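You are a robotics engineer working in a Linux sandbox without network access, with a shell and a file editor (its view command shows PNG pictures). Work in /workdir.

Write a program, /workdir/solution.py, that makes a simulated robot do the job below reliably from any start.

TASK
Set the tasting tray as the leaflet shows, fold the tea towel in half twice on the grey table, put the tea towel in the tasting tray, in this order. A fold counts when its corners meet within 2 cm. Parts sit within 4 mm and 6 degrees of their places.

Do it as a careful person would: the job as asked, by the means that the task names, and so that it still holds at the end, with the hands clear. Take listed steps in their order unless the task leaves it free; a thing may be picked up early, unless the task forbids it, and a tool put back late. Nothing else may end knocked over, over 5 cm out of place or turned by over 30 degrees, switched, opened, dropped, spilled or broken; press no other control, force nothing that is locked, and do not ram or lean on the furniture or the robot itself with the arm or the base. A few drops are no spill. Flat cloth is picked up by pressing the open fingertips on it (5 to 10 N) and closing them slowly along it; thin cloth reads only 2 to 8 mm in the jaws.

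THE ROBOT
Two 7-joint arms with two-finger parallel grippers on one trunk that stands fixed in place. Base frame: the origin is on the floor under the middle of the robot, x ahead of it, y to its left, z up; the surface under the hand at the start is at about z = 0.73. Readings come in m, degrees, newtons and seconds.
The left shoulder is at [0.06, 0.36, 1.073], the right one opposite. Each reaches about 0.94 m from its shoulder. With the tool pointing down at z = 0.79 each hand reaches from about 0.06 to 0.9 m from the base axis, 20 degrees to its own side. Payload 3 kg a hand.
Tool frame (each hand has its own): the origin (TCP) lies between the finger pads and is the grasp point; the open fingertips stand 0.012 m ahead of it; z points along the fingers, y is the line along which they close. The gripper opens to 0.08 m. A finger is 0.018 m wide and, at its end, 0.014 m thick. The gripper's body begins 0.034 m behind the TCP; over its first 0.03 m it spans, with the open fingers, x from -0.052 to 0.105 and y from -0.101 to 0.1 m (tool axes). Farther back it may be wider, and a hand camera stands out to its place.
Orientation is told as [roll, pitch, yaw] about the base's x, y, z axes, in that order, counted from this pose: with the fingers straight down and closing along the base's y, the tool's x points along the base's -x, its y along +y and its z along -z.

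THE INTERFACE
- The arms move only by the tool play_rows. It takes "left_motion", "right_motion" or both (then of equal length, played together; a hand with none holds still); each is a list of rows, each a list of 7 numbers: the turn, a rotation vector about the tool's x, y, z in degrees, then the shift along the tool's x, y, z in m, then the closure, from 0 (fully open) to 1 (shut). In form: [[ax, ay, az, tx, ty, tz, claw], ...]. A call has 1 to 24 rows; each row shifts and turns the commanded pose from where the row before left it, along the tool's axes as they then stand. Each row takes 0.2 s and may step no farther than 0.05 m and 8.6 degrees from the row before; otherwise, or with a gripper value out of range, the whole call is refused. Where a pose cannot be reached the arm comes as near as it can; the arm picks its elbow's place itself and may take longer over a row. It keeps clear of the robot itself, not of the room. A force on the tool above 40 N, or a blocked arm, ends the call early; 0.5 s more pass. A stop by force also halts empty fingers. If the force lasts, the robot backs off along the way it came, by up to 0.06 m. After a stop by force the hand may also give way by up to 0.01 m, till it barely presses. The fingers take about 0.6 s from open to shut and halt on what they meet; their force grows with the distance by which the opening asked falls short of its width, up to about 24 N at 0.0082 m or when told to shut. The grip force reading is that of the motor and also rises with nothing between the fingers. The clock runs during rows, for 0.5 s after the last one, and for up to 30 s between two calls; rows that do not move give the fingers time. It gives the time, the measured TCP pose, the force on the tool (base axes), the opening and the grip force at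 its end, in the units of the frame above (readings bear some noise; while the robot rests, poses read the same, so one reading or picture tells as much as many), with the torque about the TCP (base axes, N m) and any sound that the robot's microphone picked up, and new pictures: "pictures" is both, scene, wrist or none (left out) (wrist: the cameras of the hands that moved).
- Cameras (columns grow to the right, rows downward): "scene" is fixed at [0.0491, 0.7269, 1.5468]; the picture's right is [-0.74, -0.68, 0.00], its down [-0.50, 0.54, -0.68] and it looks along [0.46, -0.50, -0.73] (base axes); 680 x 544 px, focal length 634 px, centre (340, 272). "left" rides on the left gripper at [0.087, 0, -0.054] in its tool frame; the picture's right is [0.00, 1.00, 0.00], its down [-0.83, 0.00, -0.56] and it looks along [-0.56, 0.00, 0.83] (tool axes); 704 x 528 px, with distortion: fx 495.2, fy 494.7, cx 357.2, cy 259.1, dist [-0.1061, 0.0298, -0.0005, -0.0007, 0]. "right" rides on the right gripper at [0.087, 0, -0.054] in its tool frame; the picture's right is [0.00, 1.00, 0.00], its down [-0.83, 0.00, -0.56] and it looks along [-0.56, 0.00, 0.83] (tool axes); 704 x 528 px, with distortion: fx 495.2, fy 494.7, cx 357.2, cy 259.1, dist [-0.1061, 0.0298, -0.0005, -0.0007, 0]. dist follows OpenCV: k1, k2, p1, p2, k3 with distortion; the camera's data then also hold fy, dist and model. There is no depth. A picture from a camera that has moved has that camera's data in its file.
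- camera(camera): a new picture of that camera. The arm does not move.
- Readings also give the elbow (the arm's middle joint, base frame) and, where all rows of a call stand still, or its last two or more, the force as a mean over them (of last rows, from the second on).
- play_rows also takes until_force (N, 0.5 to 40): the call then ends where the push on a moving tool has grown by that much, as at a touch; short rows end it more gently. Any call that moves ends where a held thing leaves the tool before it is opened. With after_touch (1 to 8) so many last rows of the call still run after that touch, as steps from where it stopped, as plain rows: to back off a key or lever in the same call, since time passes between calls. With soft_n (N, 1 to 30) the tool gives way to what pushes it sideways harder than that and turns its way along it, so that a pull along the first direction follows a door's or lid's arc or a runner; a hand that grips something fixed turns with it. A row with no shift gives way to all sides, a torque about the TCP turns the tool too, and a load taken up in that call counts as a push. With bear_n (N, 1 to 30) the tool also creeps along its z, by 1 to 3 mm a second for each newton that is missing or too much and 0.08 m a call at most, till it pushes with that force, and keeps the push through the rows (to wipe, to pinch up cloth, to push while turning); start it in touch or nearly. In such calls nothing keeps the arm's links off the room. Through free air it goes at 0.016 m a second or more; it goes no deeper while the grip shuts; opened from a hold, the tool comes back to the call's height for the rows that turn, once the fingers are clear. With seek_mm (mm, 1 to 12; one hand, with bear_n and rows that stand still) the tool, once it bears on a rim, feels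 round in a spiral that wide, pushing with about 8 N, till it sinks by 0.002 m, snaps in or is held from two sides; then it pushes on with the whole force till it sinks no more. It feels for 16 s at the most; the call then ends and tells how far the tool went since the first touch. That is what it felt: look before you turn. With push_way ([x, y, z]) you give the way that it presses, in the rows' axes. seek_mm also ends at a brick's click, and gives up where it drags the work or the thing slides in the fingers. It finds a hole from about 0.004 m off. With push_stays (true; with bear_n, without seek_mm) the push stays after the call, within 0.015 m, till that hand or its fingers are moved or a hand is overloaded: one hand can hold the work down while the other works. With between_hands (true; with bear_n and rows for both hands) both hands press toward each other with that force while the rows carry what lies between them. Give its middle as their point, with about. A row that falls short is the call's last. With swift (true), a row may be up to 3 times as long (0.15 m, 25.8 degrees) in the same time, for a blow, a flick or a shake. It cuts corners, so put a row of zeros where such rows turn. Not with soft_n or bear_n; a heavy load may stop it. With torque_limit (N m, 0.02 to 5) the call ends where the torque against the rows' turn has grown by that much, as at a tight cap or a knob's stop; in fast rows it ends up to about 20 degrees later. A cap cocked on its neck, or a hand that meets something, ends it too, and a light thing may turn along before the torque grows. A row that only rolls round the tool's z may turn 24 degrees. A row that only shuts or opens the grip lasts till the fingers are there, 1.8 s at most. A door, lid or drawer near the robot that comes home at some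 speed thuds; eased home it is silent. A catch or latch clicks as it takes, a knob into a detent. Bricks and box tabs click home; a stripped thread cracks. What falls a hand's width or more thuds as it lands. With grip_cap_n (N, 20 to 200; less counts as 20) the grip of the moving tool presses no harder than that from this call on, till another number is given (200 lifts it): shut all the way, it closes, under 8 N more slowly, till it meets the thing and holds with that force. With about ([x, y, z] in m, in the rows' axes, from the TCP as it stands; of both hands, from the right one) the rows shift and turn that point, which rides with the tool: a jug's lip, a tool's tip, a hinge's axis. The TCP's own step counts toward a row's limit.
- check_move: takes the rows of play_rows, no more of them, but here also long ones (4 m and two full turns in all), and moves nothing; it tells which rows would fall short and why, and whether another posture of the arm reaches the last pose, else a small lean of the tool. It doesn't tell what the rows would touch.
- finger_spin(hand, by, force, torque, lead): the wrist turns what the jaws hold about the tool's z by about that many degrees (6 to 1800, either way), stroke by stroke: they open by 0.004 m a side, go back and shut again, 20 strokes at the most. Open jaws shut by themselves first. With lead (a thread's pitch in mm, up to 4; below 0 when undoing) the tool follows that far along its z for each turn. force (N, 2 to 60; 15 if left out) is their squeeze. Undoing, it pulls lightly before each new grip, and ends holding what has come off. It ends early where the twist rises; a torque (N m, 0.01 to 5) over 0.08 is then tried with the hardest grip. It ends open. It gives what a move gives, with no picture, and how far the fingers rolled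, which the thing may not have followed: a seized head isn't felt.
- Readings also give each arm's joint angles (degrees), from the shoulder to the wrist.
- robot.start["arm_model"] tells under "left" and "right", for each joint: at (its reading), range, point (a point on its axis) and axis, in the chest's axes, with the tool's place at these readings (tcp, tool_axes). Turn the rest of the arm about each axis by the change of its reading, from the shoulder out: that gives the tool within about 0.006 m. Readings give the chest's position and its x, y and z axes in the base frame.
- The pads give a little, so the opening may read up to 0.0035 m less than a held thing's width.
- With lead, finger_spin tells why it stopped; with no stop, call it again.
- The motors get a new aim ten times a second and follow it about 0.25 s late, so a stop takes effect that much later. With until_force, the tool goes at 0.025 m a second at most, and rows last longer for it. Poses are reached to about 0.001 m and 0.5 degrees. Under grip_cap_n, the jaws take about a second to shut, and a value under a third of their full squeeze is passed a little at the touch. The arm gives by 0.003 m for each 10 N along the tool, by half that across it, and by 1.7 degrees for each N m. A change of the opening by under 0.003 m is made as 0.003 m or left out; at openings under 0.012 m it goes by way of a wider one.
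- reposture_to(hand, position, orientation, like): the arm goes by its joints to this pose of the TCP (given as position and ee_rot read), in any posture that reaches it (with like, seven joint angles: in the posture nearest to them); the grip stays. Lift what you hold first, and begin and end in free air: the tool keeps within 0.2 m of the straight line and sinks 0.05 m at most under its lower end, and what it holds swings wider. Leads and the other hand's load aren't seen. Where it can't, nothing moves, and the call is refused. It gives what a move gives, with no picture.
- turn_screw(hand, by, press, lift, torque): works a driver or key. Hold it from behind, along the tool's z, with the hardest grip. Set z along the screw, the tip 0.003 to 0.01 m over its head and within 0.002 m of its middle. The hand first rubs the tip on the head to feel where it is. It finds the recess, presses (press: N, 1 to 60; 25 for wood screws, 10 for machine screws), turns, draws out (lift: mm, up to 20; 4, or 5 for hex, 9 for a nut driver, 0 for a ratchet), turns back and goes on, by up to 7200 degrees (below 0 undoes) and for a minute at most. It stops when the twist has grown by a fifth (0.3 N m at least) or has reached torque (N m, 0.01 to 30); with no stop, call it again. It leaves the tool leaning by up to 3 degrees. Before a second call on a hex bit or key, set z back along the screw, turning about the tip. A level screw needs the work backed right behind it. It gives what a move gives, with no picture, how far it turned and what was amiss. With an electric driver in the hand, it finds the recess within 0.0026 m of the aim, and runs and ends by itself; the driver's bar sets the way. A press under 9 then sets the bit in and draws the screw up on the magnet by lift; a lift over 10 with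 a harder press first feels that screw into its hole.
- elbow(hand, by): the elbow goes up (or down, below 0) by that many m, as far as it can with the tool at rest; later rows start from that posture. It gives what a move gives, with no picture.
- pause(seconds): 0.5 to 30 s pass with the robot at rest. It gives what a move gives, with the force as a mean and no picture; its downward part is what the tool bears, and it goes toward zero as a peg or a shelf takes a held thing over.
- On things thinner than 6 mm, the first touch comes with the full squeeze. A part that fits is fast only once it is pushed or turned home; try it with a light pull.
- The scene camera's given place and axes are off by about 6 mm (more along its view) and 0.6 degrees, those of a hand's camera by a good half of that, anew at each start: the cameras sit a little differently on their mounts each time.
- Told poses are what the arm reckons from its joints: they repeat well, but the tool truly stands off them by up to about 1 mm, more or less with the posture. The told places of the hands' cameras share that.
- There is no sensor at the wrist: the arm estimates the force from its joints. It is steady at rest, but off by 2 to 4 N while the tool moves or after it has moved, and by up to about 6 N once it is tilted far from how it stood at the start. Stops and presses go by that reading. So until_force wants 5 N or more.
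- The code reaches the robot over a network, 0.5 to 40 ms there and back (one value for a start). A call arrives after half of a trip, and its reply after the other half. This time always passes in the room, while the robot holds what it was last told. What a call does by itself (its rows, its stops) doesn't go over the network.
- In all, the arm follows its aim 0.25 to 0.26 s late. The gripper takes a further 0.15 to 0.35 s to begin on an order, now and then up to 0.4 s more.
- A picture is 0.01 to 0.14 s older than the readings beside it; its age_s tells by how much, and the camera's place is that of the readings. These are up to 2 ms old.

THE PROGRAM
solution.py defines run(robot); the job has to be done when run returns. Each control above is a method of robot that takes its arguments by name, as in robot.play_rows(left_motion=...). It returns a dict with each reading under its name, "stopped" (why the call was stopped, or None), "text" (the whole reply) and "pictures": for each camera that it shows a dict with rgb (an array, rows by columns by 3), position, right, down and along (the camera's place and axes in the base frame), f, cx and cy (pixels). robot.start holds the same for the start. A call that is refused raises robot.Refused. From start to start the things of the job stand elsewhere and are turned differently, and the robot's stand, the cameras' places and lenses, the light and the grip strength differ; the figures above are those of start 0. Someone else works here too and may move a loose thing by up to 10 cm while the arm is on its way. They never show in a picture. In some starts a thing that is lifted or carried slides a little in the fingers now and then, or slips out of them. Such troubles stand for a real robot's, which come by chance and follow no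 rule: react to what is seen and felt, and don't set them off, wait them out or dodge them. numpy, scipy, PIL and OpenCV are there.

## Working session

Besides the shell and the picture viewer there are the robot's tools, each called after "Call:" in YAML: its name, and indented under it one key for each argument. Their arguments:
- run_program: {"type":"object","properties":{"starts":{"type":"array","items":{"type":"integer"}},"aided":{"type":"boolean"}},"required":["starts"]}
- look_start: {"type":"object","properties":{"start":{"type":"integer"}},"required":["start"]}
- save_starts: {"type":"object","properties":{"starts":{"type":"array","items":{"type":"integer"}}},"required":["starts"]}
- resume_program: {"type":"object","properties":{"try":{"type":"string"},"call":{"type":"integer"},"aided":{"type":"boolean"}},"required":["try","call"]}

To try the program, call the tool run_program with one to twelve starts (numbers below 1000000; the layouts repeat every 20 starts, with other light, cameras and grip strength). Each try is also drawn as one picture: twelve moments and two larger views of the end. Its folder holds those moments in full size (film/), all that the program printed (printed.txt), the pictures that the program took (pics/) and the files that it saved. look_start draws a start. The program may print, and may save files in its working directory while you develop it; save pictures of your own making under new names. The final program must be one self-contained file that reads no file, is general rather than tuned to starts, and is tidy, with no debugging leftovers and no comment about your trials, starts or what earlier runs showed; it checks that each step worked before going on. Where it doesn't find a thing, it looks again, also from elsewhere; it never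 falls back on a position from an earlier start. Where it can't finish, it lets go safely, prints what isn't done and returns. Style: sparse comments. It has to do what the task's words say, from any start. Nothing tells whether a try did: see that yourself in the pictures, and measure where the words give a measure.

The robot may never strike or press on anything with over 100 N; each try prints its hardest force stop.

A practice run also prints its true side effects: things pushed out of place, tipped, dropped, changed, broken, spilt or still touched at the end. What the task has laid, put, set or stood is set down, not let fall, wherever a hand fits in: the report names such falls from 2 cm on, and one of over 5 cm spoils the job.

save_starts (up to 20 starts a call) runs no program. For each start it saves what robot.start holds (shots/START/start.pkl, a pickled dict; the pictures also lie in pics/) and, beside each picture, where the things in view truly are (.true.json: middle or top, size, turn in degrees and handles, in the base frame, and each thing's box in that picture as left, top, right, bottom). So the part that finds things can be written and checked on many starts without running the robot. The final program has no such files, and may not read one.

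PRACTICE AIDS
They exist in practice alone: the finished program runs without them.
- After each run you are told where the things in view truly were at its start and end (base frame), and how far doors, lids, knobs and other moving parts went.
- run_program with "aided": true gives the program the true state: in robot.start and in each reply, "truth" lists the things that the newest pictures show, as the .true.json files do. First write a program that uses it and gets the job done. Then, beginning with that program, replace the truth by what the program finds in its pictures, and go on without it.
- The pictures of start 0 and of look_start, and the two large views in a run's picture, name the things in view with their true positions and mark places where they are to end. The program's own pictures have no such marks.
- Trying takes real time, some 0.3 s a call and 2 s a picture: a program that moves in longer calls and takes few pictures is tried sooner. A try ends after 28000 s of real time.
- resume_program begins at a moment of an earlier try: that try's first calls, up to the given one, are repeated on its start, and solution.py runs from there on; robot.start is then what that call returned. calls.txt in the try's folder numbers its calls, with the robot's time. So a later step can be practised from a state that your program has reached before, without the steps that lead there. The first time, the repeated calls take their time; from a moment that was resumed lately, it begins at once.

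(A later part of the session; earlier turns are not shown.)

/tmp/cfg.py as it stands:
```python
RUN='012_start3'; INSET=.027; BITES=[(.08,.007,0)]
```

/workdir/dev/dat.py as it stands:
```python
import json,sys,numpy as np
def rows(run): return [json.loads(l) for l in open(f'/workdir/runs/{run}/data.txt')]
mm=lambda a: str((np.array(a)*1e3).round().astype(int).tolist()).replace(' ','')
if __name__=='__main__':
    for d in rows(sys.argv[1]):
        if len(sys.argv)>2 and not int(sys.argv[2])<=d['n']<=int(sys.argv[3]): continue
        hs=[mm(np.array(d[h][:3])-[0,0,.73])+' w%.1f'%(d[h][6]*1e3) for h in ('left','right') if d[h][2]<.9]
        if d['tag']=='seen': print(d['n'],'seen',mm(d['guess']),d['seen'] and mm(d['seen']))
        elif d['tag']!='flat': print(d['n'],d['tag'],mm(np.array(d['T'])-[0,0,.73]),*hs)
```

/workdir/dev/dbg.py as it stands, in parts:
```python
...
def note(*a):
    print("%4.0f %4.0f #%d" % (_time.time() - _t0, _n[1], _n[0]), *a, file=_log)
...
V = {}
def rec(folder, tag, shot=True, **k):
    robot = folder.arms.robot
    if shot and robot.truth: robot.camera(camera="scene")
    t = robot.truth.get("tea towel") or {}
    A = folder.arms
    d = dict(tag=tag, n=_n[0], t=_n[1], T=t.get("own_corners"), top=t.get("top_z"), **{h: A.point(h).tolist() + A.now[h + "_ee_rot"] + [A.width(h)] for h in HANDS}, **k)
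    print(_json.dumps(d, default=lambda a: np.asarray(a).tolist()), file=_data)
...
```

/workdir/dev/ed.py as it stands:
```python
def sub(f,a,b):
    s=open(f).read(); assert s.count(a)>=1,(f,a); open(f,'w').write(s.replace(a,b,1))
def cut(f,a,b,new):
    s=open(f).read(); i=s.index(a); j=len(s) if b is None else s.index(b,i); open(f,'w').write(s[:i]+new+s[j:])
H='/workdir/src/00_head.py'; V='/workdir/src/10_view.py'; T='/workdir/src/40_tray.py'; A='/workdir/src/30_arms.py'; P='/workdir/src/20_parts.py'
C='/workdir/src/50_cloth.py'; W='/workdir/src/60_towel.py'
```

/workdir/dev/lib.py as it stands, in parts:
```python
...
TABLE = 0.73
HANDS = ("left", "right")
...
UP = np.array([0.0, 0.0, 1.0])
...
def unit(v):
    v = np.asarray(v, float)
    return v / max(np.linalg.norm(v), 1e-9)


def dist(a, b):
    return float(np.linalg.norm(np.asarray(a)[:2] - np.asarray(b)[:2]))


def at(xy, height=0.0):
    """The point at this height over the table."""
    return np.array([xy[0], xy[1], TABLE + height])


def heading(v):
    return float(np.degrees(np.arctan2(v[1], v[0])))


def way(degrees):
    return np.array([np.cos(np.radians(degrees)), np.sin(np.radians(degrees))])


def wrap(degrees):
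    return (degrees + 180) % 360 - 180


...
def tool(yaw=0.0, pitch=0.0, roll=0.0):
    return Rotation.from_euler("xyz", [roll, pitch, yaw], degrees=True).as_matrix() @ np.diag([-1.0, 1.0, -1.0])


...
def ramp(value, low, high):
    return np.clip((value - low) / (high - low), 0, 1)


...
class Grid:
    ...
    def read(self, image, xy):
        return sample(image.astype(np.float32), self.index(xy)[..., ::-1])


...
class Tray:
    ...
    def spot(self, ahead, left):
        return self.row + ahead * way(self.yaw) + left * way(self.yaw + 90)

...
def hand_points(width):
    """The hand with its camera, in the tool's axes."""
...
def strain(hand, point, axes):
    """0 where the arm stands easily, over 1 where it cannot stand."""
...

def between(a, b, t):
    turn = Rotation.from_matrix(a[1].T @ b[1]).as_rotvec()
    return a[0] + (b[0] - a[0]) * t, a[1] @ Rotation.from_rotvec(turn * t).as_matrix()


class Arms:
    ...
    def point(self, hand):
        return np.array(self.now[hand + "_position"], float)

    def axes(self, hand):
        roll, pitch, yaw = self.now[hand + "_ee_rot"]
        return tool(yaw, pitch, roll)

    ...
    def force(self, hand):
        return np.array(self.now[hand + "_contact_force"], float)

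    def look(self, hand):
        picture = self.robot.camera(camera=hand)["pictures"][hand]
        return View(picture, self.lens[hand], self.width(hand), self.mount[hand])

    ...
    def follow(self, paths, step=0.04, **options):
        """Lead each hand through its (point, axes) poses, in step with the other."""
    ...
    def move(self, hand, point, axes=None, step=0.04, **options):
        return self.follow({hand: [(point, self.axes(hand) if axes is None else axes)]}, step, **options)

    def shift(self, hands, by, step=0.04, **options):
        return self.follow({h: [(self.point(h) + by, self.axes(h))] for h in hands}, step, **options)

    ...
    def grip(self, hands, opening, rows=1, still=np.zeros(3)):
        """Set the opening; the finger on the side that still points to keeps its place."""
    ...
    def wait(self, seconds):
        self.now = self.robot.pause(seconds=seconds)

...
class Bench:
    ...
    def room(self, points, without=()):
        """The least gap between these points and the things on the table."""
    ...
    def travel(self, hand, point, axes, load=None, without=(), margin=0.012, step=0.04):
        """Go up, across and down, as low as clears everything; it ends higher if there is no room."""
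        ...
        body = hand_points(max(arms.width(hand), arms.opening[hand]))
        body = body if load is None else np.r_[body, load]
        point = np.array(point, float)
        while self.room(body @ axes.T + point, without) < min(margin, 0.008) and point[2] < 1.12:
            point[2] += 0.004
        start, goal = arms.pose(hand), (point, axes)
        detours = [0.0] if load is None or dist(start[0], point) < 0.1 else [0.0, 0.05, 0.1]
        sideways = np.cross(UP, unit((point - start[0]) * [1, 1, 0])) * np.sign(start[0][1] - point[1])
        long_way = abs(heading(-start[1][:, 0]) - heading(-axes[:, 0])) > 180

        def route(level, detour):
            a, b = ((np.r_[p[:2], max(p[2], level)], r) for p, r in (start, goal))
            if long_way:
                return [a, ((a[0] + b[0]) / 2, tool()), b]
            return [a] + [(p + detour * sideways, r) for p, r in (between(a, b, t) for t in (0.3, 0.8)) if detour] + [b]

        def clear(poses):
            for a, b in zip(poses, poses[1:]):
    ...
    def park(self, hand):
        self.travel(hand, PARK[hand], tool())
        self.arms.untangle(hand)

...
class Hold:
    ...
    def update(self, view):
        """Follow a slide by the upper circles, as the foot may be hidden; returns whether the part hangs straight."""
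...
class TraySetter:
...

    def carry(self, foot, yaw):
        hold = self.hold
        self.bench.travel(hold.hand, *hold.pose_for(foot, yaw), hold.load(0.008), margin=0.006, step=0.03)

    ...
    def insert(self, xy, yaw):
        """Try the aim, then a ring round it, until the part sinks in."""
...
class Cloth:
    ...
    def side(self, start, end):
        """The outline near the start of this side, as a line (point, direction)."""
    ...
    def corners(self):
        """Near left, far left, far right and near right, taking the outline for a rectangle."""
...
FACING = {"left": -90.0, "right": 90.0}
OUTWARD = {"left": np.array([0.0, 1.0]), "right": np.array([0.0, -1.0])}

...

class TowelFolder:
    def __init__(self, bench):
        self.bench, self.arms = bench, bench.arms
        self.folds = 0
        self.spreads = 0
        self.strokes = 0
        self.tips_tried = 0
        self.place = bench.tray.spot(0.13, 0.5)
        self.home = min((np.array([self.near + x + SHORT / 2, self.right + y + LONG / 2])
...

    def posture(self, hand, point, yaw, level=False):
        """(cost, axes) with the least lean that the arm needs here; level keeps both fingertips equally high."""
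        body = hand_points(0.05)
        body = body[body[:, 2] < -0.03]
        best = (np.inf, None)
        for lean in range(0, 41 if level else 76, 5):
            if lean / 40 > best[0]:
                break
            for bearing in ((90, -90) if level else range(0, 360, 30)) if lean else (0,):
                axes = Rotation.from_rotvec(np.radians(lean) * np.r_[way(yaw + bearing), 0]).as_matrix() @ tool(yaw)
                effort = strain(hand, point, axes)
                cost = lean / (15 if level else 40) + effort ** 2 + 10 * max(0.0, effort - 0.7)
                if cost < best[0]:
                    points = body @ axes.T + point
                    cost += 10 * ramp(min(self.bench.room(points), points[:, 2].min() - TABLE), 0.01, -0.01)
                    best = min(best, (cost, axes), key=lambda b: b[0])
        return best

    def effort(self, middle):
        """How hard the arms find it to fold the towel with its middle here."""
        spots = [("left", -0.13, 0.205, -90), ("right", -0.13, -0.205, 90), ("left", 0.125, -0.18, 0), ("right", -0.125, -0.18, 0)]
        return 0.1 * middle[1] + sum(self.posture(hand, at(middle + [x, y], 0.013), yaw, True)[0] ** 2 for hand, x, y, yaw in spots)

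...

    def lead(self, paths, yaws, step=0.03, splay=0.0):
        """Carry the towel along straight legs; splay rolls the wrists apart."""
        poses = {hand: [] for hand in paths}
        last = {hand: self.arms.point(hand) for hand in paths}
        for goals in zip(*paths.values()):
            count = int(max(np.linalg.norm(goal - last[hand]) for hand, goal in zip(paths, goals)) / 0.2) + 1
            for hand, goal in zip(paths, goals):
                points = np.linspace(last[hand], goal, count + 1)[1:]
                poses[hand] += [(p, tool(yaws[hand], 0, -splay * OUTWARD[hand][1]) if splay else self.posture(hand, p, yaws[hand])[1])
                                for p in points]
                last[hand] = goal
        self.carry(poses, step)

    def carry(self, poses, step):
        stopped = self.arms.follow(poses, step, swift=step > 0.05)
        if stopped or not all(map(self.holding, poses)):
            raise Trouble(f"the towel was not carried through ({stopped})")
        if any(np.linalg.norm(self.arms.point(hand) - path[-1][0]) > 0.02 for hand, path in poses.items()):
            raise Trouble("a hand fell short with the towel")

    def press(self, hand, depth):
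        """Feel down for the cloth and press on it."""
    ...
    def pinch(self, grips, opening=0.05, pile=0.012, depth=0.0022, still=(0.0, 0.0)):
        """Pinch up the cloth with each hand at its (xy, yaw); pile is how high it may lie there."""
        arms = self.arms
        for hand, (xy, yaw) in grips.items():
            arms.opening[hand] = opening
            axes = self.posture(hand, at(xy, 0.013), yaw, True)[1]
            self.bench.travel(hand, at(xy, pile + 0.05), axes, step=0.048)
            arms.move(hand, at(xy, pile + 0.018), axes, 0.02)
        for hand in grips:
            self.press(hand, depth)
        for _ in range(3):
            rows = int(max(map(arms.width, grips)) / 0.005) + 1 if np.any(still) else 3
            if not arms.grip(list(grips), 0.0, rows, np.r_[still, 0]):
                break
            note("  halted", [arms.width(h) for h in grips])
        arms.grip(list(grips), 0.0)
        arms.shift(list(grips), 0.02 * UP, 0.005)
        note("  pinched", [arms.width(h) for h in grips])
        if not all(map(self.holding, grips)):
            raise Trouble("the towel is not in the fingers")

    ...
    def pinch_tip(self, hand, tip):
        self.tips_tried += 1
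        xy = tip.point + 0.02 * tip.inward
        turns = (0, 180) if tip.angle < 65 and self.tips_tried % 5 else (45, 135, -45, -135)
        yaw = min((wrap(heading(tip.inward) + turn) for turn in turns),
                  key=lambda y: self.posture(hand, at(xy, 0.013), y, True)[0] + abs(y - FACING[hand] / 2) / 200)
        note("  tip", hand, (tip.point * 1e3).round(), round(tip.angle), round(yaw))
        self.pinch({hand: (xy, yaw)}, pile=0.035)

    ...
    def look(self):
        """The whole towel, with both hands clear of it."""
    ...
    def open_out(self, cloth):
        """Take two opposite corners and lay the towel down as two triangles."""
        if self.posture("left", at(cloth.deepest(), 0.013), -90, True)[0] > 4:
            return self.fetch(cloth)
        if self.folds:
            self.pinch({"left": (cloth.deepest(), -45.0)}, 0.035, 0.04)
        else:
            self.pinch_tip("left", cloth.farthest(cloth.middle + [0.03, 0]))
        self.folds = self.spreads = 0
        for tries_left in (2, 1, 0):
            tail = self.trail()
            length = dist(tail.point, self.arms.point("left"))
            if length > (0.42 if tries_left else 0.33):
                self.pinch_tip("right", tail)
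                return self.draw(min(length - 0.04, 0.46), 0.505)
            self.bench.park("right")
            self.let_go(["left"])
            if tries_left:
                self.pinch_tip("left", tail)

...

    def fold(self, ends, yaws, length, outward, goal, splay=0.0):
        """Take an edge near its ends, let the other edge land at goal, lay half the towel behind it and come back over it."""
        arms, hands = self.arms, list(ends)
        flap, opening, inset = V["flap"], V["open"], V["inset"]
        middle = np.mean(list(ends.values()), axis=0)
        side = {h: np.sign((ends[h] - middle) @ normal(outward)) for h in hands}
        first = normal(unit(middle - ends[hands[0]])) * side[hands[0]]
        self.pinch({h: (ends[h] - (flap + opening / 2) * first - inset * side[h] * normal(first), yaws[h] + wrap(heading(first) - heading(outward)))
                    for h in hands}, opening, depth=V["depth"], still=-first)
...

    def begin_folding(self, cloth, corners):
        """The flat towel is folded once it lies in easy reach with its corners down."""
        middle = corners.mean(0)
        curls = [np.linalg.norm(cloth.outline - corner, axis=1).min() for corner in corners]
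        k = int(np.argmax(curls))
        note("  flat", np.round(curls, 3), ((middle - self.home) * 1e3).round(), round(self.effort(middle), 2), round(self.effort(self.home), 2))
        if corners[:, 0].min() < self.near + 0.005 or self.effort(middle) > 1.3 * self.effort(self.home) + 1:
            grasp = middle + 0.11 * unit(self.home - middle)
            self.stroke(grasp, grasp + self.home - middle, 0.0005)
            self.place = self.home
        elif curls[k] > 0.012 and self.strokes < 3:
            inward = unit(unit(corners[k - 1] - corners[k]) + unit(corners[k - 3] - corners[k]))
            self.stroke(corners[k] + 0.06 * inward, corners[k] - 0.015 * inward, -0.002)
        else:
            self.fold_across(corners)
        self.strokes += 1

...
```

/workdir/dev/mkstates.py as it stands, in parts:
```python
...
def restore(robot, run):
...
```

```bash
cd /workdir && cat dev/k2.py && cat runs/049_start16/log.txt | cut -c1-200 | head -60; cat dev/states.py | cut -c1-400
```

```text
def run(robot):
    A = Arms(robot)
    A.follow({"left": [(PARK["left"], tool(-90)), (PARK["left"], tool(-180))], "right": [(PARK["right"], tool())]})
    def check(paths):
        rows = {}
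        for h, path in paths.items():
            last, rows[h + "_motion"] = A.pose(h), []
            for p, r in path:
                rows[h + "_motion"].append([*Rotation.from_matrix(last[1].T @ r).as_rotvec(degrees=True).tolist(), *((p - last[0]) @ last[1]).tolist(), 1.0])
                last = (p, r)
        return robot.check_move(**rows)
    def tilted(yaw, lean): return Rotation.from_rotvec(np.radians(lean) * np.r_[way(yaw + 90), 0]).as_matrix() @ tool(yaw)
    def pair(x, y, z, gap, turn, lean):
        d = way(turn)
        return {"left": (at([x, y] + gap / 2 * d, z), tilted(turn - 180, -lean)), "right": (at([x, y] - gap / 2 * d, z), tilted(turn, -lean))}
    for turn in (0, 90):
      for gap in (.09, .13, .165, .22):
        for lean in (0, 12, 25):
            s = ""
            for x in (.4, .5, .6):
                for y in (0, .1, .2):
                    t = ""
                    for z in (.014, .3):
                        P = pair(x, y, z, gap, turn, lean)
                        t = check({h: [(p + [0, .25 * OUTWARD[h][1], .1], r), (p, r)] for h, (p, r) in P.items()})["text"]
                        s += "X" if "other arm" in t else "r" if "short" in t and "row 2" in t else "."
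                    s += " "
                s += "| "
            note(turn, "%.3f %2d" % (gap, lean), s)
  16    0 #0 0 0.090  0 X. .X XX | XX XX XX | XX XX XX | 
  27    0 #0 0 0.090 12 .. .. .. | .. .. X. | XX XX XX | 
  29    0 #0 0 0.090 25 .. .. .. | .. .. .. | .. .. .. | 
  44    0 #0 0 0.130  0 .. X. XX | XX XX XX | XX XX XX | 
  48    0 #0 0 0.130 12 .. .. .. | .. .. .. | .. .. .. | 
  51    0 #0 0 0.130 25 .. .. .. | .. .. .. | .r .. .. | 
  63    0 #0 0 0.165  0 .. .. .X | X. .X XX | XX XX XX | 
  67    0 #0 0 0.165 12 .. .. .. | .. .. .. | .. .. .. | 
  71    0 #0 0 0.165 25 .. .. .. | .. .. .. | rr .. .. | 
  76    0 #0 0 0.220  0 .. .. .. | .. .. .. | .. .. .. | 
  79    0 #0 0 0.220 12 .. .. .. | .. .. .. | .. .. .. | 
  82    0 #0 0 0.220 25 .. .. .. | .. .. .. | r. .r .. | 
  89    0 #0 90 0.090  0 .X .X .X | .. .. .. | .. .. .. | 
  94    0 #0 90 0.090 12 X. .. .. | .. .. .. | .. .. .. | 
  97    0 #0 90 0.090 25 .. .. .. | .. .. .. | .. .. .. | 
 103    0 #0 90 0.130  0 .. .. .. | .. .. .. | .. .. .. | 
 106    0 #0 90 0.130 12 .. .. .. | .. .. .. | .. .. .. | 
 108    0 #0 90 0.130 25 .. .. .. | .. .. .. | .. .. .. | 
 113    0 #0 90 0.165  0 .. .. .. | .. .. .. | .. .. .. | 
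 116    0 #0 90 0.165 12 .. .. .. | .. .. .. | .. .. .. | 
 118    0 #0 90 0.165 25 .. .. .. | .. .. .. | .. .. .. | 
 120    0 #0 90 0.220  0 .. .. .. | .. .. .. | .. .. .. | 
 122    0 #0 90 0.220 12 .. .. .. | .. .. .. | .. .. .. | 
 124    0 #0 90 0.220 25 .. .. .. | .. .. .. | .. .. .. | 
STATES = {'011_start0': ([0.5100313563477294, -0.26285266461778567], -0.5, (0.4159999999999999, -1.86019653227127e-15), (0.8220000000000001, -1.86019653227127e-15), {'left': [-0.003261188939259531, 0.00285963612042636, -0.002844721929785366, -0.0023162159363691783, 0.009591174156343576, -0.004599524731855078], 'right': [-0.00191248591566773, -0.002165307504243239, -0.0012184008409108753, -0.005666
def restore(robot, run):
    robot = Traced(robot)
    if not all(h in (robot.start.get("pictures") or {}) for h in HANDS):
        robot.start = dict(robot.start, pictures={h: robot.camera(camera=h)["pictures"][h] for h in HANDS})
    bench = Bench(robot)
    _pickle.dump(bench.arms.lens, open("lens.pkl", "wb"))
    row, yaw, bench.near_edge, bench.leaflet, mount = STATES[run]
    bench.tray, bench.seated = Tray(np.array(row), yaw), list(LEAFLET_ORDER)
    for h in HANDS:
        bench.arms.mount[h][:] = mount[h]
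        note("mount", h, np.round(bench.arms.mount[h] * 1e3, 1))
    return bench
def towel(bench, shot=True):
    if shot: bench.arms.robot.camera(camera="scene")
    t = bench.arms.robot.truth["tea towel"]
    c = np.array(t["own_corners"])
    note("  TOWEL", c.round(3).tolist(), t["lies_open"], {k: v for k, v in t.items() if k not in ("name", "own_corners", "lies_open", "corners", "box", "centre")})
    return c
```

```bash
cd /workdir && cp -r src bak/src_060 && python3 - <<'E'
import sys; sys.path.insert(0,'dev')
from ed import *
cut(W, "    def fold(self, ends", "    def begin_folding", '''    def fold(self, corners, opening, depth):
        """Pinch a ridge between the left and the right half, let both hang, and draw them over the table's near edge."""
        arms = self.arms
        middle, turn, width, half = crease(corners)
        middle = middle + V["bias%d" % self.folds] * way(turn + 90)
        gap = width - 2 * V["inset"]
        arms.opening = dict.fromkeys(HANDS, opening)
        arms.follow({hand: [(at(arms.point(hand), 0.3), tool(FACING[hand] - 45))] for hand in HANDS})
        wide = pair(middle, [(0.2, gap, turn)])
        arms.follow({hand: [(p + np.r_[0.12 * OUTWARD[hand], 0.05], axes), (p, axes)] for hand in HANDS for p, axes in wide[hand]})
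        arms.follow(pair(middle, [(0.07, gap, turn)]))
        arms.follow(pair(middle, [(0.034, gap, turn)]), 0.02)
        self.bite(HANDS, depth)
        rec(self, "held")
        gap = dist(*map(arms.point, HANDS)) + 0.001
        self.carry(pair(middle, [(half + 0.045, gap, turn)]), 0.02)
        y = V["y"]
        self.carry(pair((middle[0], (y + middle[1]) / 2), [(half + 0.05, gap, 90)]), 0.03)
        rec(self, "hung")
        self.land(y, gap, half, half + 0.025)
        rec(self, "laid")
        self.folds += 1
        self.place = np.array([self.near + 0.03 + half / 2, y])
        arms.grip(HANDS, V["rel"])
        arms.shift(HANDS, np.r_[0.04, 0, V["rise"]], 0.01)
        arms.shift(HANDS, 0.08 * UP)
        rec(self, "free")

    def land(self, y, gap, hang, run):
        """Let the cloth down in front of the table and draw it over the edge, so that its tail cannot tuck under."""
        def legs(*places):
            return {hand: [at(np.array([self.near + x, y]) + gap / 2 * OUTWARD[hand], z) for x, z in places] for hand in HANDS}

        self.lead(legs((-0.035, hang + 0.05)), FACING)
        self.arms.wait(0.5)
        self.lead(legs((-0.03, max(hang - 0.07, 0.08)), (0.03, 0.04), (run, 0.022)), FACING, 0.02)

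    def slide(self, hand, xy, yaw, goals):
        """Press the open fingers on the cloth and slide it through these (xy, yaw)."""
        arms = self.arms
        arms.opening[hand] = 0.08
        self.bench.travel(hand, at(xy, 0.07), tool(yaw), step=0.048)
        arms.move(hand, at(xy, 0.035), tool(yaw), 0.02)
        self.press(hand, 0.0005)
        height = arms.point(hand)[2] - TABLE
        arms.follow({hand: [(at(p, height), tool(turned)) for p, turned in goals]}, 0.012)
        note("   slid", arms.force(hand))
        arms.shift([hand], 0.07 * UP, 0.02)

    def line_up(self, corners):
        """Slide the packet beside the tray, with its last fold towards the tray."""
        tray, middle = self.bench.tray, corners.mean(0)
        facing = heading(corners[1] + corners[2] - corners[0] - corners[3])
        self.place = tray.spot(0.175, 0.22)
        self.bench.park("left")
        self.slide("right", middle, facing + 90 - 0, [((middle + self.place) / 2 + [0, 0.02], tray.yaw), (self.place, tray.yaw)]) if 0 else \\
        self.slide("right", middle, facing, [((middle + self.place) / 2 + [0, 0.02], tray.yaw - 90), (self.place, tray.yaw - 90)])

    def put_in_tray(self, corners):
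        """Take the packet by its last fold and draw it over the tray's side."""
        arms, tray = self.arms, self.bench.tray
        onward = unit(corners[2] + corners[3] - corners[0] - corners[1])
        xy = (corners[2] + corners[3]) / 2 + (0.006 - V["open3"] / 2) * onward
        self.bench.park("left")
        self.pinch({"right": (xy, heading(onward) + 90)}, V["open3"], 0.025, V["depth3"], -onward)
        rec(self, "held")
        arms.look("right")
        self.place = tray.spot(0.185, 0)
        self.lead({"right": [at(tray.spot(0.185, left), height) for left, height in ((0.18, 0.09), (0.12, 0.09))]}, {"right": tray.yaw}, 0.015)
        rec(self, "lifted")
        self.lead({"right": [at(tray.spot(0.185, left), height) for left, height in ((0.03, 0.07), (-0.05, 0.03))]}, {"right": tray.yaw}, 0.015)
        rec(self, "laid")
        arms.look("right")
        arms.grip(["right"], 0.025)
        arms.shift(["right"], np.r_[0.018 * way(tray.yaw - 90), 0.004], 0.006)
        arms.shift(["right"], 0.07 * UP, 0.02)
        rec(self, "free")

''')
sub(W, '''        for hand in grips:
            self.press(hand, depth)
        for _ in range(3):
            rows = int(max(map(arms.width, grips)) / 0.005) + 1 if np.any(still) else 3
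            if not arms.grip(list(grips), 0.0, rows, np.r_[still, 0]):
                break
            note("  halted", [arms.width(h) for h in grips])
        arms.grip(list(grips), 0.0)
        arms.shift(list(grips), 0.02 * UP, 0.005)
        note("  pinched", [arms.width(h) for h in grips])
        if not all(map(self.holding, grips)):
''', '''        self.bite(list(grips), depth, still)

    def bite(self, hands, depth, still=(0.0, 0.0)):
        arms = self.arms
        for hand in hands:
            self.press(hand, depth)
        for _ in range(3):
            rows = int(max(map(arms.width, hands)) / 0.005) + 1 if np.any(still) else 3
            if not arms.grip(hands, 0.0, rows, np.r_[still, 0]):
                break
            note("  halted", [arms.width(h) for h in hands])
        arms.grip(hands, 0.0)
        arms.shift(hands, 0.02 * UP, 0.005)
        note("  pinched", [arms.width(h) for h in hands])
        if not all(map(self.holding, hands)):
''')
sub(W, '''class TowelFolder:''', '''def crease(corners):
    """(middle, heading, length) of the line that best folds the left corners onto the right ones, and each half's length."""
    middle, spans = corners.mean(0), corners[:2] - corners[:1:-1]
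    offset = (corners[1] + corners[2] - corners[0] - corners[3]) / 2
    guess = heading(offset)
    turn = min(np.arange(guess - 10, guess + 10, 0.1), key=lambda t: (offset @ way(t + 90)) ** 2 + np.mean((spans @ way(t)) ** 2))
    return middle, turn, np.linalg.norm(offset), np.linalg.norm(spans, axis=1).mean() / 2


def pair(middle, stages):
    """Both hands on one ridge, cameras outward and wrists apart, at each (height, gap, way from right hand to left)."""
    paths = {hand: [] for hand in HANDS}
    for height, gap, turn in stages:
        lean = 12 * ramp(gap, 0.24, 0.17) * ramp(turn, 90, 45)
        for hand, yaw in (("left", turn - 180), ("right", turn)):
            paths[hand].append((at(np.asarray(middle) - gap / 2 * way(yaw), height), tool(yaw, -lean)))
    return paths


class TowelFolder:''')
E
cat > dev/xp.py <<'E'
def run(robot):
    b = restore(robot, RUN); f = TowelFolder(b); A = f.arms
    V.update(dict(bias0=0, bias1=0, inset=.029, y=.05, rel=.02, rise=.002, open3=.05, depth3=.003, open2=.08, depth2=.007), **VV)
    f.folds = FROM; f.place = np.array(PLACE)
    for k in range(FROM, TO):
        c = f.look().corners(); rec(f, "look", False, corners=c)
        if k == 0: f.fold(c, .05, .0025)
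        if k == 1: f.fold(c, V["open2"], V["depth2"])
        if k == 2: f.line_up(c)
        if k == 3: f.put_in_tray(c)
    c = f.look().corners(); rec(f, "look", corners=c)
E
./rx dev/xp.py 'VV={}; FROM=0; TO=4; PLACE=(.53,.12)'; python3 - <<'E'
import sys; sys.path.insert(0,'/workdir/dev')
exec(open('/workdir/dev/lib.py').read())
def tilted(yaw, lean): return Rotation.from_rotvec(np.radians(lean) * np.r_[way(yaw + 90), 0]).as_matrix() @ tool(yaw)
print(tilted(0,-12).round(2), tool(0,-12).round(2), tilted(-180,-12).round(2), tool(-180,-12).round(2),sep='\n')
E
```

```text
[[-0.98  0.    0.21]
 [-0.    1.   -0.  ]
 [-0.21 -0.   -0.98]]
[[-0.98  0.    0.21]
 [ 0.    1.    0.  ]
 [-0.21  0.   -0.98]]
[[ 0.98  0.   -0.21]
 [ 0.   -1.   -0.  ]
 [-0.21 -0.   -0.98]]
[[ 0.98  0.   -0.21]
 [ 0.   -1.   -0.  ]
 [-0.21 -0.   -0.98]]
```

```bash
cd /workdir && python3 - <<'E'
import sys; sys.path.insert(0,'dev')
from ed import *
cut(W, '''        self.slide("right", middle, facing + 90''', "    def put_in_tray", '''        self.slide("right", middle, facing + 180, [((middle + self.place) / 2 + [0, 0.02], tray.yaw + 90), (self.place, tray.yaw + 90)])

''')
sub(A, '''        long_way = abs(heading(-start[1][:, 0]) - heading(-axes[:, 0])) > 180
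''', '''        yaws = [own_yaw(hand, heading(r[:, 1]) - 90) for r in (start[1], axes)]
''')
sub(A, '''            if long_way:
                return [a, ((a[0] + b[0]) / 2, tool()), b]
''', '''            if np.ptp(yaws) > 165:
                return [a, ((a[0] + b[0]) / 2, tool(np.mean(yaws))), b]
''')
sub(A, '''def between(a, b, t):''', '''def own_yaw(hand, yaw):
    """This yaw, counted within the range of the hand's last joint."""
    middle = 50 if hand == "right" else -50
    return middle + wrap(yaw - middle)


def between(a, b, t):''')
E
grep -n "tool(" src/40_tray.py | head -20; ./rx dev/xp.py 'VV={}; FROM=0; TO=4; PLACE=(.53,.12)'
```

```text
12:    axes = tool(yaw, lean)
261:                   - 0.05 * max(strain(h, p + 0.06 * UP, tool()) for h in {hand, "right"}))
```

Call:
resume_program:
  try: "039_start3"
  call: 303
  aided: true

```text
start 3: the program crashed; ended at 562 s after 45 calls; force stops 0; side effects: tea towel is still touched; picture: runs/061_start3/film.png
truly, at the start (base frame, m): tasting cup middle [0.478, -0.13, 0.763], turned -100.0 degrees; infuser basket middle [0.587, -0.091, 0.757], turned 41.0 degrees; cup lid middle [0.709, 0.056, 0.743], turned 77.0 degrees; sand timer middle [0.71, -0.126, 0.772], turned -134.0 degrees; leaf caddy middle [0.485, -0.044, 0.753], turned -141.0 degrees; caddy lid middle [0.51, 0.06, 0.742], turned -75.0 degrees; tea towel middle [0.586, 0.281, 0.752], its own corners [[0.465, 0.27, 0.732], [0.576, 0.24, 0.731], [0.716, 0.368, 0.732], [0.685, 0.277, 0.766]], 19% lying open; grey table top [0.68, 0.015, 0.73], turned -90.0 degrees; tasting tray top [0.643, -0.315, 0.736], turned -90.0 degrees; tasting tray middle [0.595, -0.315, 0.744], turned -90.0 degrees; tasting tray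 leaflet middle [0.868, 0.018, 0.863], turned -90.0 degrees
truly, at the end (base frame, m): tasting cup middle [0.458, -0.248, 0.769], turned -121.0 degrees; infuser basket middle [0.458, -0.247, 0.787], turned 41.0 degrees; cup lid middle [0.458, -0.246, 0.821], turned 96.0 degrees; sand timer middle [0.458, -0.323, 0.778], turned -55.0 degrees; leaf caddy middle [0.458, -0.388, 0.759], turned 169.0 degrees; caddy lid middle [0.458, -0.388, 0.787], turned -6.0 degrees; tea towel middle [0.52, 0.047, 0.861], its own corners [[0.418, 0.021, 0.795], [0.423, 0.069, 0.82], [0.418, 0.038, 0.785], [0.418, 0.036, 0.786]], 6% lying open; grey table top [0.68, 0.015, 0.73], turned -90.0 degrees; tasting tray top [0.643, -0.315, 0.736], turned -90.0 degrees; tasting tray leaflet middle [0.868, 0.018, 0.863], turned -90.0 degrees; tasting tray middle [0.595, -0.315, 0.744], turned -90.0 degrees
Traceback (most recent call last):
  File "solution.py", line 1786, in run
    if k == 1: f.fold(c, V["open2"], V["depth2"])
               ~~~~~~^^^^^^^^^^^^^^^^^^^^^^^^^^^^
  File "solution.py", line 1575, in fold
    self.carry(pair((middle[0], (y + middle[1]) / 2), [(half + 0.05, gap, 90)]), 0.03)
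    ~~~~~~~~~~^^^^^^^^^^^^^^^^^^^^^^^^^^^^^^^^^^^^^^^^^^^^^^^^^^^^^^^^^^^^^^^^^^^^^^^^
  File "solution.py", line 1377, in carry
    raise Trouble("a hand fell short with the towel")
<run_path>.Trouble: a hand fell short with the towel
```

```bash
cd /workdir && python3 dev/dat.py 061_start3; cat runs/061_start3/log.txt | tail -12; tail -4 runs/061_start3/trace.txt | cut -c1-500
```

```text
4 look [[356,329,7],[621,321,19],[672,-99,6],[392,-110,16]]
16 held [[343,294,6],[617,307,19],[666,-77,6],[385,-85,16]] [625,124,34] w2.3 [400,108,31] w2.6
19 hung [[491,-65,64],[491,194,64],[542,221,54],[563,-39,68]]
24 laid [[422,-106,11],[427,168,21],[411,192,2],[419,-104,1]] [612,165,23] w2.3 [611,-63,23] w2.6
28 free [[421,-106,11],[428,168,21],[411,192,2],[419,-105,1]] [651,164,104] w20.5 [652,-64,103] w19.8
31 look [[421,-106,11],[428,168,21],[411,192,2],[419,-105,1]]
43 held [[420,-71,12],[429,130,21],[412,157,2],[417,-69,1]] [605,48,34] w4.0 [445,43,28] w7.3
   2    0 #2 mount left [ 1.  -0.9 -4.3 -6.4  1.4  3.5]
   2    0 #2 mount right [ 0.5  0.5 -3.8 -0.5 -0.4  0.5]
  11  490 #10    press left 14.2 [-1.7  0.6  6.7] [0.0, -2.1, -176.7] [ 0.1  -0.11  0.  ] [-0.07, -0.09, 0.12]
  14  493 #12    press right 14.0 [-2.2 -1.4  6.6] [0.0, -2.6, 3.3] [ 0.1  -0.24  0.13] [-0.22, -0.12, 0.04]
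  34  507 #15   pinched [0.0023, 0.0026]
  90  546 #37    press left 15.2 [-3.4  2.6 16. ] [0.0, -11.5, -178.5] [-0.09  0.06 -0.1 ] [-0.04, -0.14, -0.04]
  95  549 #39    press right 15.6 [-1.6 -0.6 17. ] [0.0, -12.2, 1.1] [-0.07  0.    0.15] [-0.29, 0.25, 0.0]
 117  559 #42   pinched [0.004, 0.0073]
#42 559.0 play_rows L[5 [ -4.    0.  -19.6] c1.00] p[0.6052 0.0477 0.7644] r[  -0.1  -11.6 -178.5] f[-0.4 -0.2  0.1] w0.0040 g34 R[5 [ -4.3   0.2 -19.5] c1.00] p[0.4452 0.043  0.7584] r[  0.5 -12.1   0.9] f[ 0.1 -1.4  0.1] w0.0073 g11 {} 
#43 559.0 camera {'camera': 'scene'} 
#44 561.7 play_rows L[9 [ -33.3   -0.5 -155.5] c1.00] p[0.6034 0.0485 0.9235] r[  -0.1  -11.6 -178.5] f[ 0.1 -0.4 -1.5] w0.0040 g34 R[9 [ -32.7    1.8 -161.8] c1.00] p[0.443  0.0449 0.9197] r[ -0.1 -11.9   1.5] f[ 1.5  0.3 -1.4] w0.0073 g10 {'swift': False}  right hand out of reach, approached as far as the arm can: row 9 (row 9: the arm would meet the other arm; short by 0.005 m and 0.0 degrees)
#45 562.5 play_rows L[12 [  -4.8 -102.     1.5] c1.00] p[0.6006 0.0507 0.9246] r[   0.   -11.6 -175.5] f[ 1.3 -0.4 -0.7] w0.0040 g34 R[12 [  -7.7 -101.1   -1.9] c1.00] p[0.4456 0.0428 0.9194] r[ -0.7 -11.8   5. ] f[-1.2 -1.   0.1] w0.0073 g11 {'swift': False}  left hand out of reach, approached as far as the arm can: row 1 (row 1: the arm would meet the other arm; short by 0.005 m and 4.0 degrees) right hand out of reach, approached as far as the arm can: row 1 (row 1: the arm would meet the oth
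```

View /workdir/runs/061_start3/film.png

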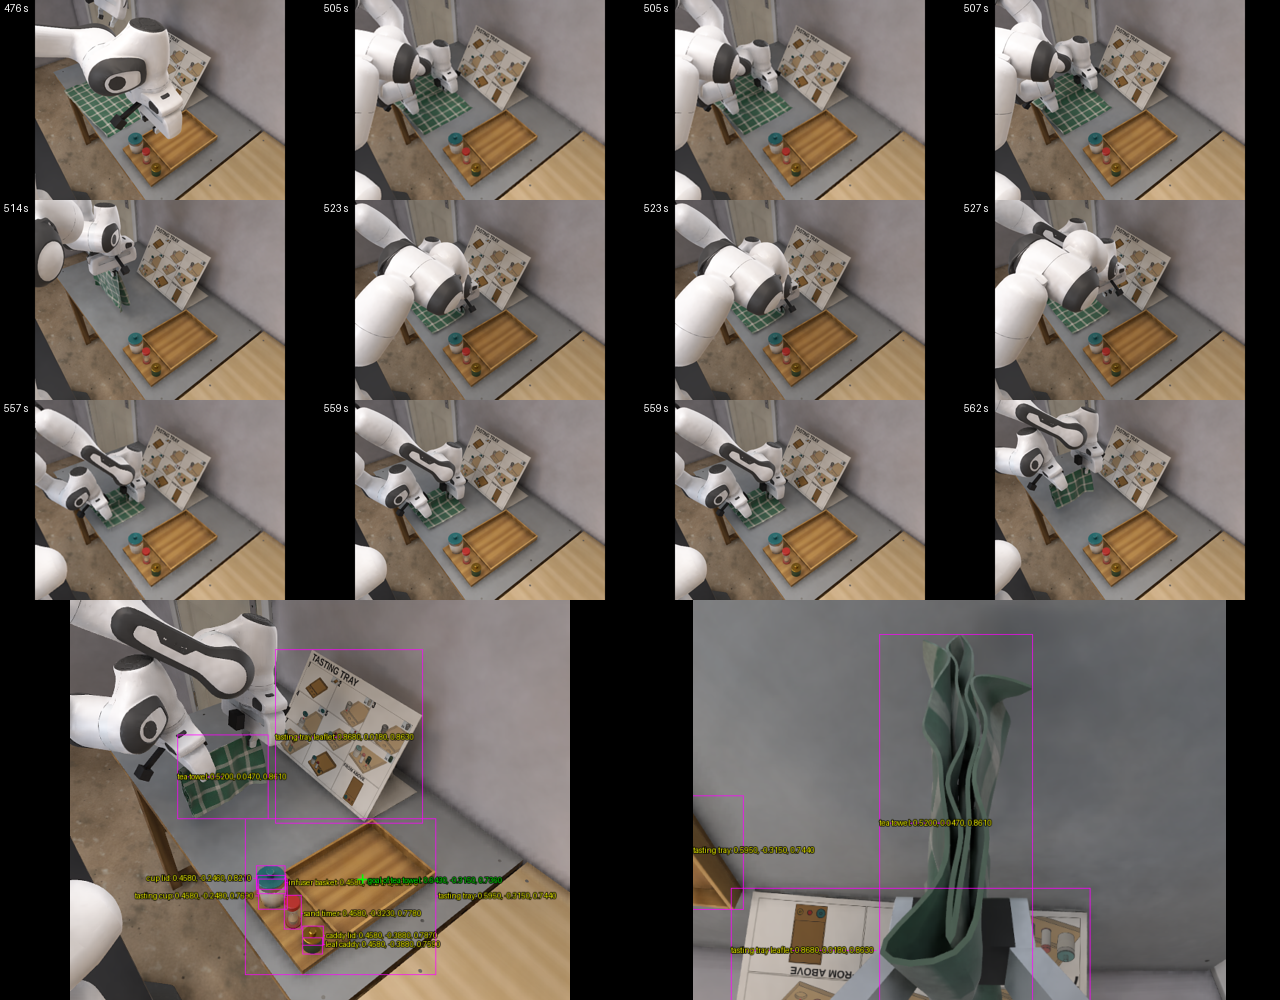

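```bash
cd /workdir && python3 - <<'E'
import sys; sys.path.insert(0,'dev')
from ed import *
sub(W, "lean = 12 * ramp(gap, 0.24, 0.17) * ramp(turn, 90, 45)", "lean = 19 * ramp(gap, 0.26, 0.17) * ramp(turn, 90, 45)")
sub(W, '''        self.carry(pair((middle[0], (y + middle[1]) / 2), [(half + 0.05, gap, 90)]), 0.03)''', '''        self.carry(pair((middle[0], (y + middle[1]) / 2), [(half + 0.05, gap, 45), (half + 0.05, gap, 90)]), 0.03)''')
E
grep -n "play_rows\|camera" runs/061_start3/calls.txt | sed -n 325,336p | cut -c1-100; ./rx dev/xp.py 'VV=dict(depth2=.005); FROM=1; TO=4; PLACE=(.52,.05)'
```

```text
331:331 526.8 s camera
332:332 529.9 s play_rows
333:333 532.9 s play_rows
334:334 532.9 s camera
335:335 537.3 s play_rows
336:336 541.4 s play_rows
337:337 542.7 s play_rows
338:338 543.8 s play_rows
339:339 545.7 s play_rows
340:340 546.4 s play_rows
341:341 548.3 s play_rows
342:342 549.1 s play_rows
```

Call:
resume_program:
  try: "061_start3"
  call: 334
  aided: true

```text
start 3: the program crashed; ended at 566 s after 18 calls; force stops 0; side effects: tea towel is still touched; picture: runs/062_start3/film.png
truly, at the start (base frame, m): tasting cup middle [0.478, -0.13, 0.763], turned -100.0 degrees; infuser basket middle [0.587, -0.091, 0.757], turned 41.0 degrees; cup lid middle [0.709, 0.056, 0.743], turned 77.0 degrees; sand timer middle [0.71, -0.126, 0.772], turned -134.0 degrees; leaf caddy middle [0.485, -0.044, 0.753], turned -141.0 degrees; caddy lid middle [0.51, 0.06, 0.742], turned -75.0 degrees; tea towel middle [0.586, 0.281, 0.752], its own corners [[0.465, 0.27, 0.732], [0.576, 0.24, 0.731], [0.716, 0.368, 0.732], [0.685, 0.277, 0.766]], 19% lying open; grey table top [0.68, 0.015, 0.73], turned -90.0 degrees; tasting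 tray top [0.643, -0.315, 0.736], turned -90.0 degrees; tasting tray middle [0.595, -0.315, 0.744], turned -90.0 degrees; tasting tray leaflet middle [0.868, 0.018, 0.863], turned -90.0 degrees
truly, at the end (base frame, m): tasting cup middle [0.458, -0.248, 0.769], turned -121.0 degrees; infuser basket middle [0.458, -0.247, 0.787], turned 41.0 degrees; cup lid middle [0.458, -0.246, 0.821], turned 96.0 degrees; sand timer middle [0.458, -0.323, 0.778], turned -55.0 degrees; leaf caddy middle [0.458, -0.388, 0.759], turned 169.0 degrees; caddy lid middle [0.458, -0.388, 0.787], turned -6.0 degrees; tea towel middle [0.521, 0.046, 0.867], its own corners [[0.529, -0.063, 0.808], [0.477, -0.044, 0.829], [0.507, -0.058, 0.797], [0.508, -0.059, 0.797]], 8% lying open; grey table top [0.68, 0.015, 0.73], turned -90.0 degrees; tasting tray top [0.643, -0.315, 0.736], turned -90.0 degrees; tasting tray leaflet middle [0.868, 0.018, 0.863], turned -90.0 degrees; tasting tray middle [0.595, -0.315, 0.744], turned -90.0 degrees
Traceback (most recent call last):
  File "solution.py", line 1786, in run
    if k == 1: f.fold(c, V["open2"], V["depth2"])
               ~~~~~~^^^^^^^^^^^^^^^^^^^^^^^^^^^^
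  File "solution.py", line 1575, in fold
    self.carry(pair((middle[0], (y + middle[1]) / 2), [(half + 0.05, gap, 45), (half + 0.05, gap, 90)]), 0.03)
    ~~~~~~~~~~^^^^^^^^^^^^^^^^^^^^^^^^^^^^^^^^^^^^^^^^^^^^^^^^^^^^^^^^^^^^^^^^^^^^^^^^^^^^^^^^^^^^^^^^^^^^^^^^
  File "solution.py", line 1377, in carry
    raise Trouble("a hand fell short with the towel")
<run_path>.Trouble: a hand fell short with the towel
```

```bash
cd /workdir && python3 dev/dat.py 062_start3; cat runs/062_start3/log.txt | tail -12 | cut -c1-110
```

```text
4 look [[421,-106,11],[428,168,21],[411,192,2],[419,-105,1]]
16 held [[419,-71,12],[428,130,21],[412,156,1],[417,-70,1]] [604,47,36] w4.0 [444,43,31] w7.6
  71    0 #2 mount left [ 1.  -0.9 -4.3 -6.4  1.4  3.5]
  71    0 #2 mount right [ 0.5  0.5 -3.8 -0.5 -0.4  0.5]
  81  547 #10    press left 15.8 [-1.8  0.4 11.1] [0.0, -18.8, -178.6] [-0.1 -0.2 -0.1] [0.12, -0.09, -0.04]
  85  550 #12    press right 16.4 [ 0.9  0.4 11. ] [0.0, -19.0, 1.5] [-0.16  0.01  0.  ] [-0.19, 0.08, 0.16]
 104  560 #15   pinched [0.004, 0.0076]
```

```bash
cd /workdir && tail -2 runs/062_start3/trace.txt | cut -c1-900
```

```text
#17 562.0 play_rows L[9 [ -50.6   -0.8 -148.9] c1.00] p[0.6045 0.0482 0.9234] r[   0.2  -19.1 -178.6] f[ 0.2 -0.9 -1.3] w0.0040 g34 R[9 [ -52.     0.5 -154. ] c1.00] p[0.4436 0.0437 0.9241] r[  0.1 -18.9   1.8] f[-0.5 -0.7 -1.3] w0.0076 g7 {'swift': False} 
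#18 565.9 play_rows L[13 [  -8.  -120.    -0.6] c1.00] p[0.5398 0.1216 0.9284] r[  -1.6   -5.2 -102.8] f[ 1.  -0.9  1.1] w0.0036 g34 R[13 [  -7.8 -115.9    0.1] c1.00] p[ 0.5032 -0.0237  0.9277] r[-1.5 -6.6 74.4] f[-1.5 -0.3  0.1] w0.0073 g7 {'swift': False}  right hand out of reach, approached as far as the arm can: row 11 (row 11: the arm would meet the other arm; short by 0.004 m and 3.0 degrees)
```

```bash
cd /workdir && python3 - <<'E'
import sys; sys.path.insert(0,'dev')
from ed import *
cut(W, "    def posture(self", "    def effort", '''    def posture(self, hand, point, yaw, bearings=ANY, pitch=0.0):
        """(cost, axes) with the least lean that the arm needs here, about one of these axes."""
        body = hand_points(0.05)
        body = body[body[:, 2] < -0.03]
        best = (np.inf, None)
        for lean in range(0, 41 if bearings == LEVEL else 76, 5):
            if lean / 40 > best[0]:
                break
            for bearing in bearings if lean else (0,):
                axes = Rotation.from_rotvec(np.radians(lean) * np.r_[way(yaw + bearing), 0]).as_matrix() @ tool(yaw, pitch)
                effort = strain(hand, point, axes)
                cost = lean / (15 if bearings == LEVEL else 40) + effort ** 2 + 10 * max(0.0, effort - 0.7)
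                if cost < best[0]:
                    points = body @ axes.T + point
                    over = points[points[:, 0] > self.near - 0.01, 2].min(initial=2) - TABLE
                    cost += 10 * ramp(min(self.bench.room(points), over), 0.01, -0.01)
                    best = min(best, (cost, axes), key=lambda b: b[0])
        return best

''')
s=open(W).read().replace(", yaw, True)", ", yaw, LEVEL)").replace(", y, True)", ", y, LEVEL)").replace("-90, True)", "-90, LEVEL)")
s=s.replace('''OUTWARD = {''','''# Axes to lean the hand about: any, the one that keeps both fingertips equally high, and the pinched ridge.
ANY, LEVEL, RIDGE = tuple(range(0, 360, 30)), (90, 270), (0, 180)
OUTWARD = {''',1)
open(W,'w').write(s)
cut(W, "    def lead(self", "    def carry", '''    def lead(self, paths, yaws, step=0.03, bearings=ANY, pitch=0.0):
        """Carry the towel along straight legs."""
        poses = {hand: [] for hand in paths}
        last = {hand: self.arms.point(hand) for hand in paths}
        for goals in zip(*paths.values()):
            count = int(max(np.linalg.norm(goal - last[hand]) for hand, goal in zip(paths, goals)) / 0.15) + 1
            for hand, goal in zip(paths, goals):
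                points = np.linspace(last[hand], goal, count + 1)[1:]
                poses[hand] += [(p, self.posture(hand, p, yaws[hand], bearings, pitch)[1]) for p in points]
                last[hand] = goal
        self.carry(poses, step)

''')
sub(W, "        lean = 19 * ramp(gap, 0.26, 0.17) * ramp(turn, 90, 45)\n", "")
sub(W, "height), tool(yaw, -lean)))", "height), tool(yaw, splay(gap))))")
sub(W, "def pair(", '''def splay(gap):
    """The pitch that keeps the wrists apart."""
    return -19 * ramp(gap, 0.27, 0.17)


def pair(''')
sub(W, '''        self.lead(legs((-0.035, hang + 0.05)), FACING)
        self.arms.wait(0.5)
        self.lead(legs((-0.03, max(hang - 0.07, 0.08)), (0.03, 0.04), (run, 0.022)), FACING, 0.02)
''', '''        self.lead(legs((-0.035, hang + 0.05)), FACING, 0.03, RIDGE, splay(gap))
        self.arms.wait(0.5)
        reach = hang - 0.06
        self.lead(legs((-0.03, reach), (0.5 * reach, 0.6 * reach), (reach, 0.04), (run, 0.022)), FACING, 0.02, RIDGE, splay(gap))
''')
E
./rx dev/xp.py 'VV=dict(depth2=.005); FROM=1; TO=4; PLACE=(.52,.05)'
```

```text
(no output)
```

Call:
resume_program:
  try: "061_start3"
  call: 334
  aided: true

```text
start 3: the program ran to its end; ended at 632 s after 62 calls; force stops 0; side effects: none; picture: runs/063_start3/film.png
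truly, at the start (base frame, m): tasting cup middle [0.478, -0.13, 0.763], turned -100.0 degrees; infuser basket middle [0.587, -0.091, 0.757], turned 41.0 degrees; cup lid middle [0.709, 0.056, 0.743], turned 77.0 degrees; sand timer middle [0.71, -0.126, 0.772], turned -134.0 degrees; leaf caddy middle [0.485, -0.044, 0.753], turned -141.0 degrees; caddy lid middle [0.51, 0.06, 0.742], turned -75.0 degrees; tea towel middle [0.586, 0.281, 0.752], its own corners [[0.465, 0.27, 0.732], [0.576, 0.24, 0.731], [0.716, 0.368, 0.732], [0.685, 0.277, 0.766]], 19% lying open; grey table top [0.68, 0.015, 0.73], turned -90.0 degrees; tasting tray top [0.643, -0.315, 0.736], turned -90.0 degrees; tasting tray middle [0.595, -0.315, 0.744], turned -90.0 degrees; tasting tray leaflet middle [0.868, 0.018, 0.863], turned -90.0 degrees
truly, at the end (base frame, m): tasting cup middle [0.458, -0.248, 0.769], turned -121.0 degrees; infuser basket middle [0.458, -0.247, 0.787], turned 41.0 degrees; cup lid middle [0.458, -0.246, 0.821], turned 96.0 degrees; sand timer middle [0.458, -0.323, 0.778], turned -55.0 degrees; leaf caddy middle [0.458, -0.388, 0.759], turned 169.0 degrees; caddy lid middle [0.458, -0.388, 0.787], turned -6.0 degrees; tea towel middle [0.639, -0.31, 0.741], its own corners [[0.544, -0.232, 0.737], [0.547, -0.27, 0.761], [0.544, -0.23, 0.747], [0.546, -0.229, 0.746]], 25% lying open; grey table top [0.68, 0.015, 0.73], turned -90.0 degrees; tasting tray top [0.643, -0.315, 0.736], turned -90.0 degrees; tasting tray middle [0.595, -0.315, 0.744], turned -90.0 degrees
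```

```bash
cd /workdir && python3 dev/dat.py 063_start3; cat runs/063_start3/log.txt | tail -12 | cut -c1-110
```

```text
4 look [[421,-106,11],[428,168,21],[411,192,2],[419,-105,1]]
16 held [[419,-69,12],[428,131,21],[412,157,1],[416,-68,1]] [604,48,36] w4.0 [444,45,31] w6.9
19 hung [[541,-59,71],[494,-53,99],[523,-60,63],[525,-59,63]]
23 laid [[431,-60,1],[454,-48,25],[423,-60,11],[424,-59,9]] [540,130,22] w4.0 [540,-30,22] w6.3
27 free [[443,-56,1],[476,-48,25],[434,-55,11],[435,-54,8]] [579,131,104] w20.1 [579,-31,104] w20.1
30 look [[443,-56,1],[476,-48,25],[434,-55,11],[435,-54,8]]
40 look [[519,-25,1],[530,-57,25],[520,-17,11],[521,-18,9]]
49 held [[518,-20,1],[530,-53,25],[519,-11,10],[519,-13,8]] [632,-124,32] w10.6
52 lifted [[536,-118,1],[546,-144,25],[536,-109,9],[537,-110,7]] [642,-193,90] w10.6
54 laid [[544,-232,7],[548,-270,31],[545,-230,17],[546,-229,16]] [642,-362,31] w10.6
59 free [[544,-232,7],[547,-270,31],[544,-230,17],[546,-229,16]] [642,-381,105] w24.8
62 look [[544,-232,7],[547,-270,31],[544,-230,17],[546,-229,16]]
   1    0 #2 mount left [ 1.  -0.9 -4.3 -6.4  1.4  3.5]
   1    0 #2 mount right [ 0.5  0.5 -3.8 -0.5 -0.4  0.5]
  11  547 #10    press left 15.8 [-2.6 -0.2 12.5] [0.0, -18.6, -178.5] [-0.07 -0.09  0.01] [0.12, -0.17, -0.19
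  15  550 #12    press right 16.1 [ 0.5 -0.5 11.4] [0.0, -19.0, 1.2] [-0.09 -0.1  -0.04] [-0.17, 0.32, 0.09]
  29  556 #15   pinched [0.004, 0.0069]
  92  591 #35    press right 16.1 [-1.   0.6  0.9] [-0.3, 0.2, 175.9] [0.22 0.01 0.09] [0.05, -0.1, 0.03]
 101  596 #36    slid [-2.6  1.6  1.9]
 114  616 #45    press right 15.0 [-1.1 -0.8  6. ] [0.5, -0.4, 1.6] [ 0.03 -0.12  0.06] [0.24, 0.02, 0.11]
 123  621 #48   pinched [0.0106]
```

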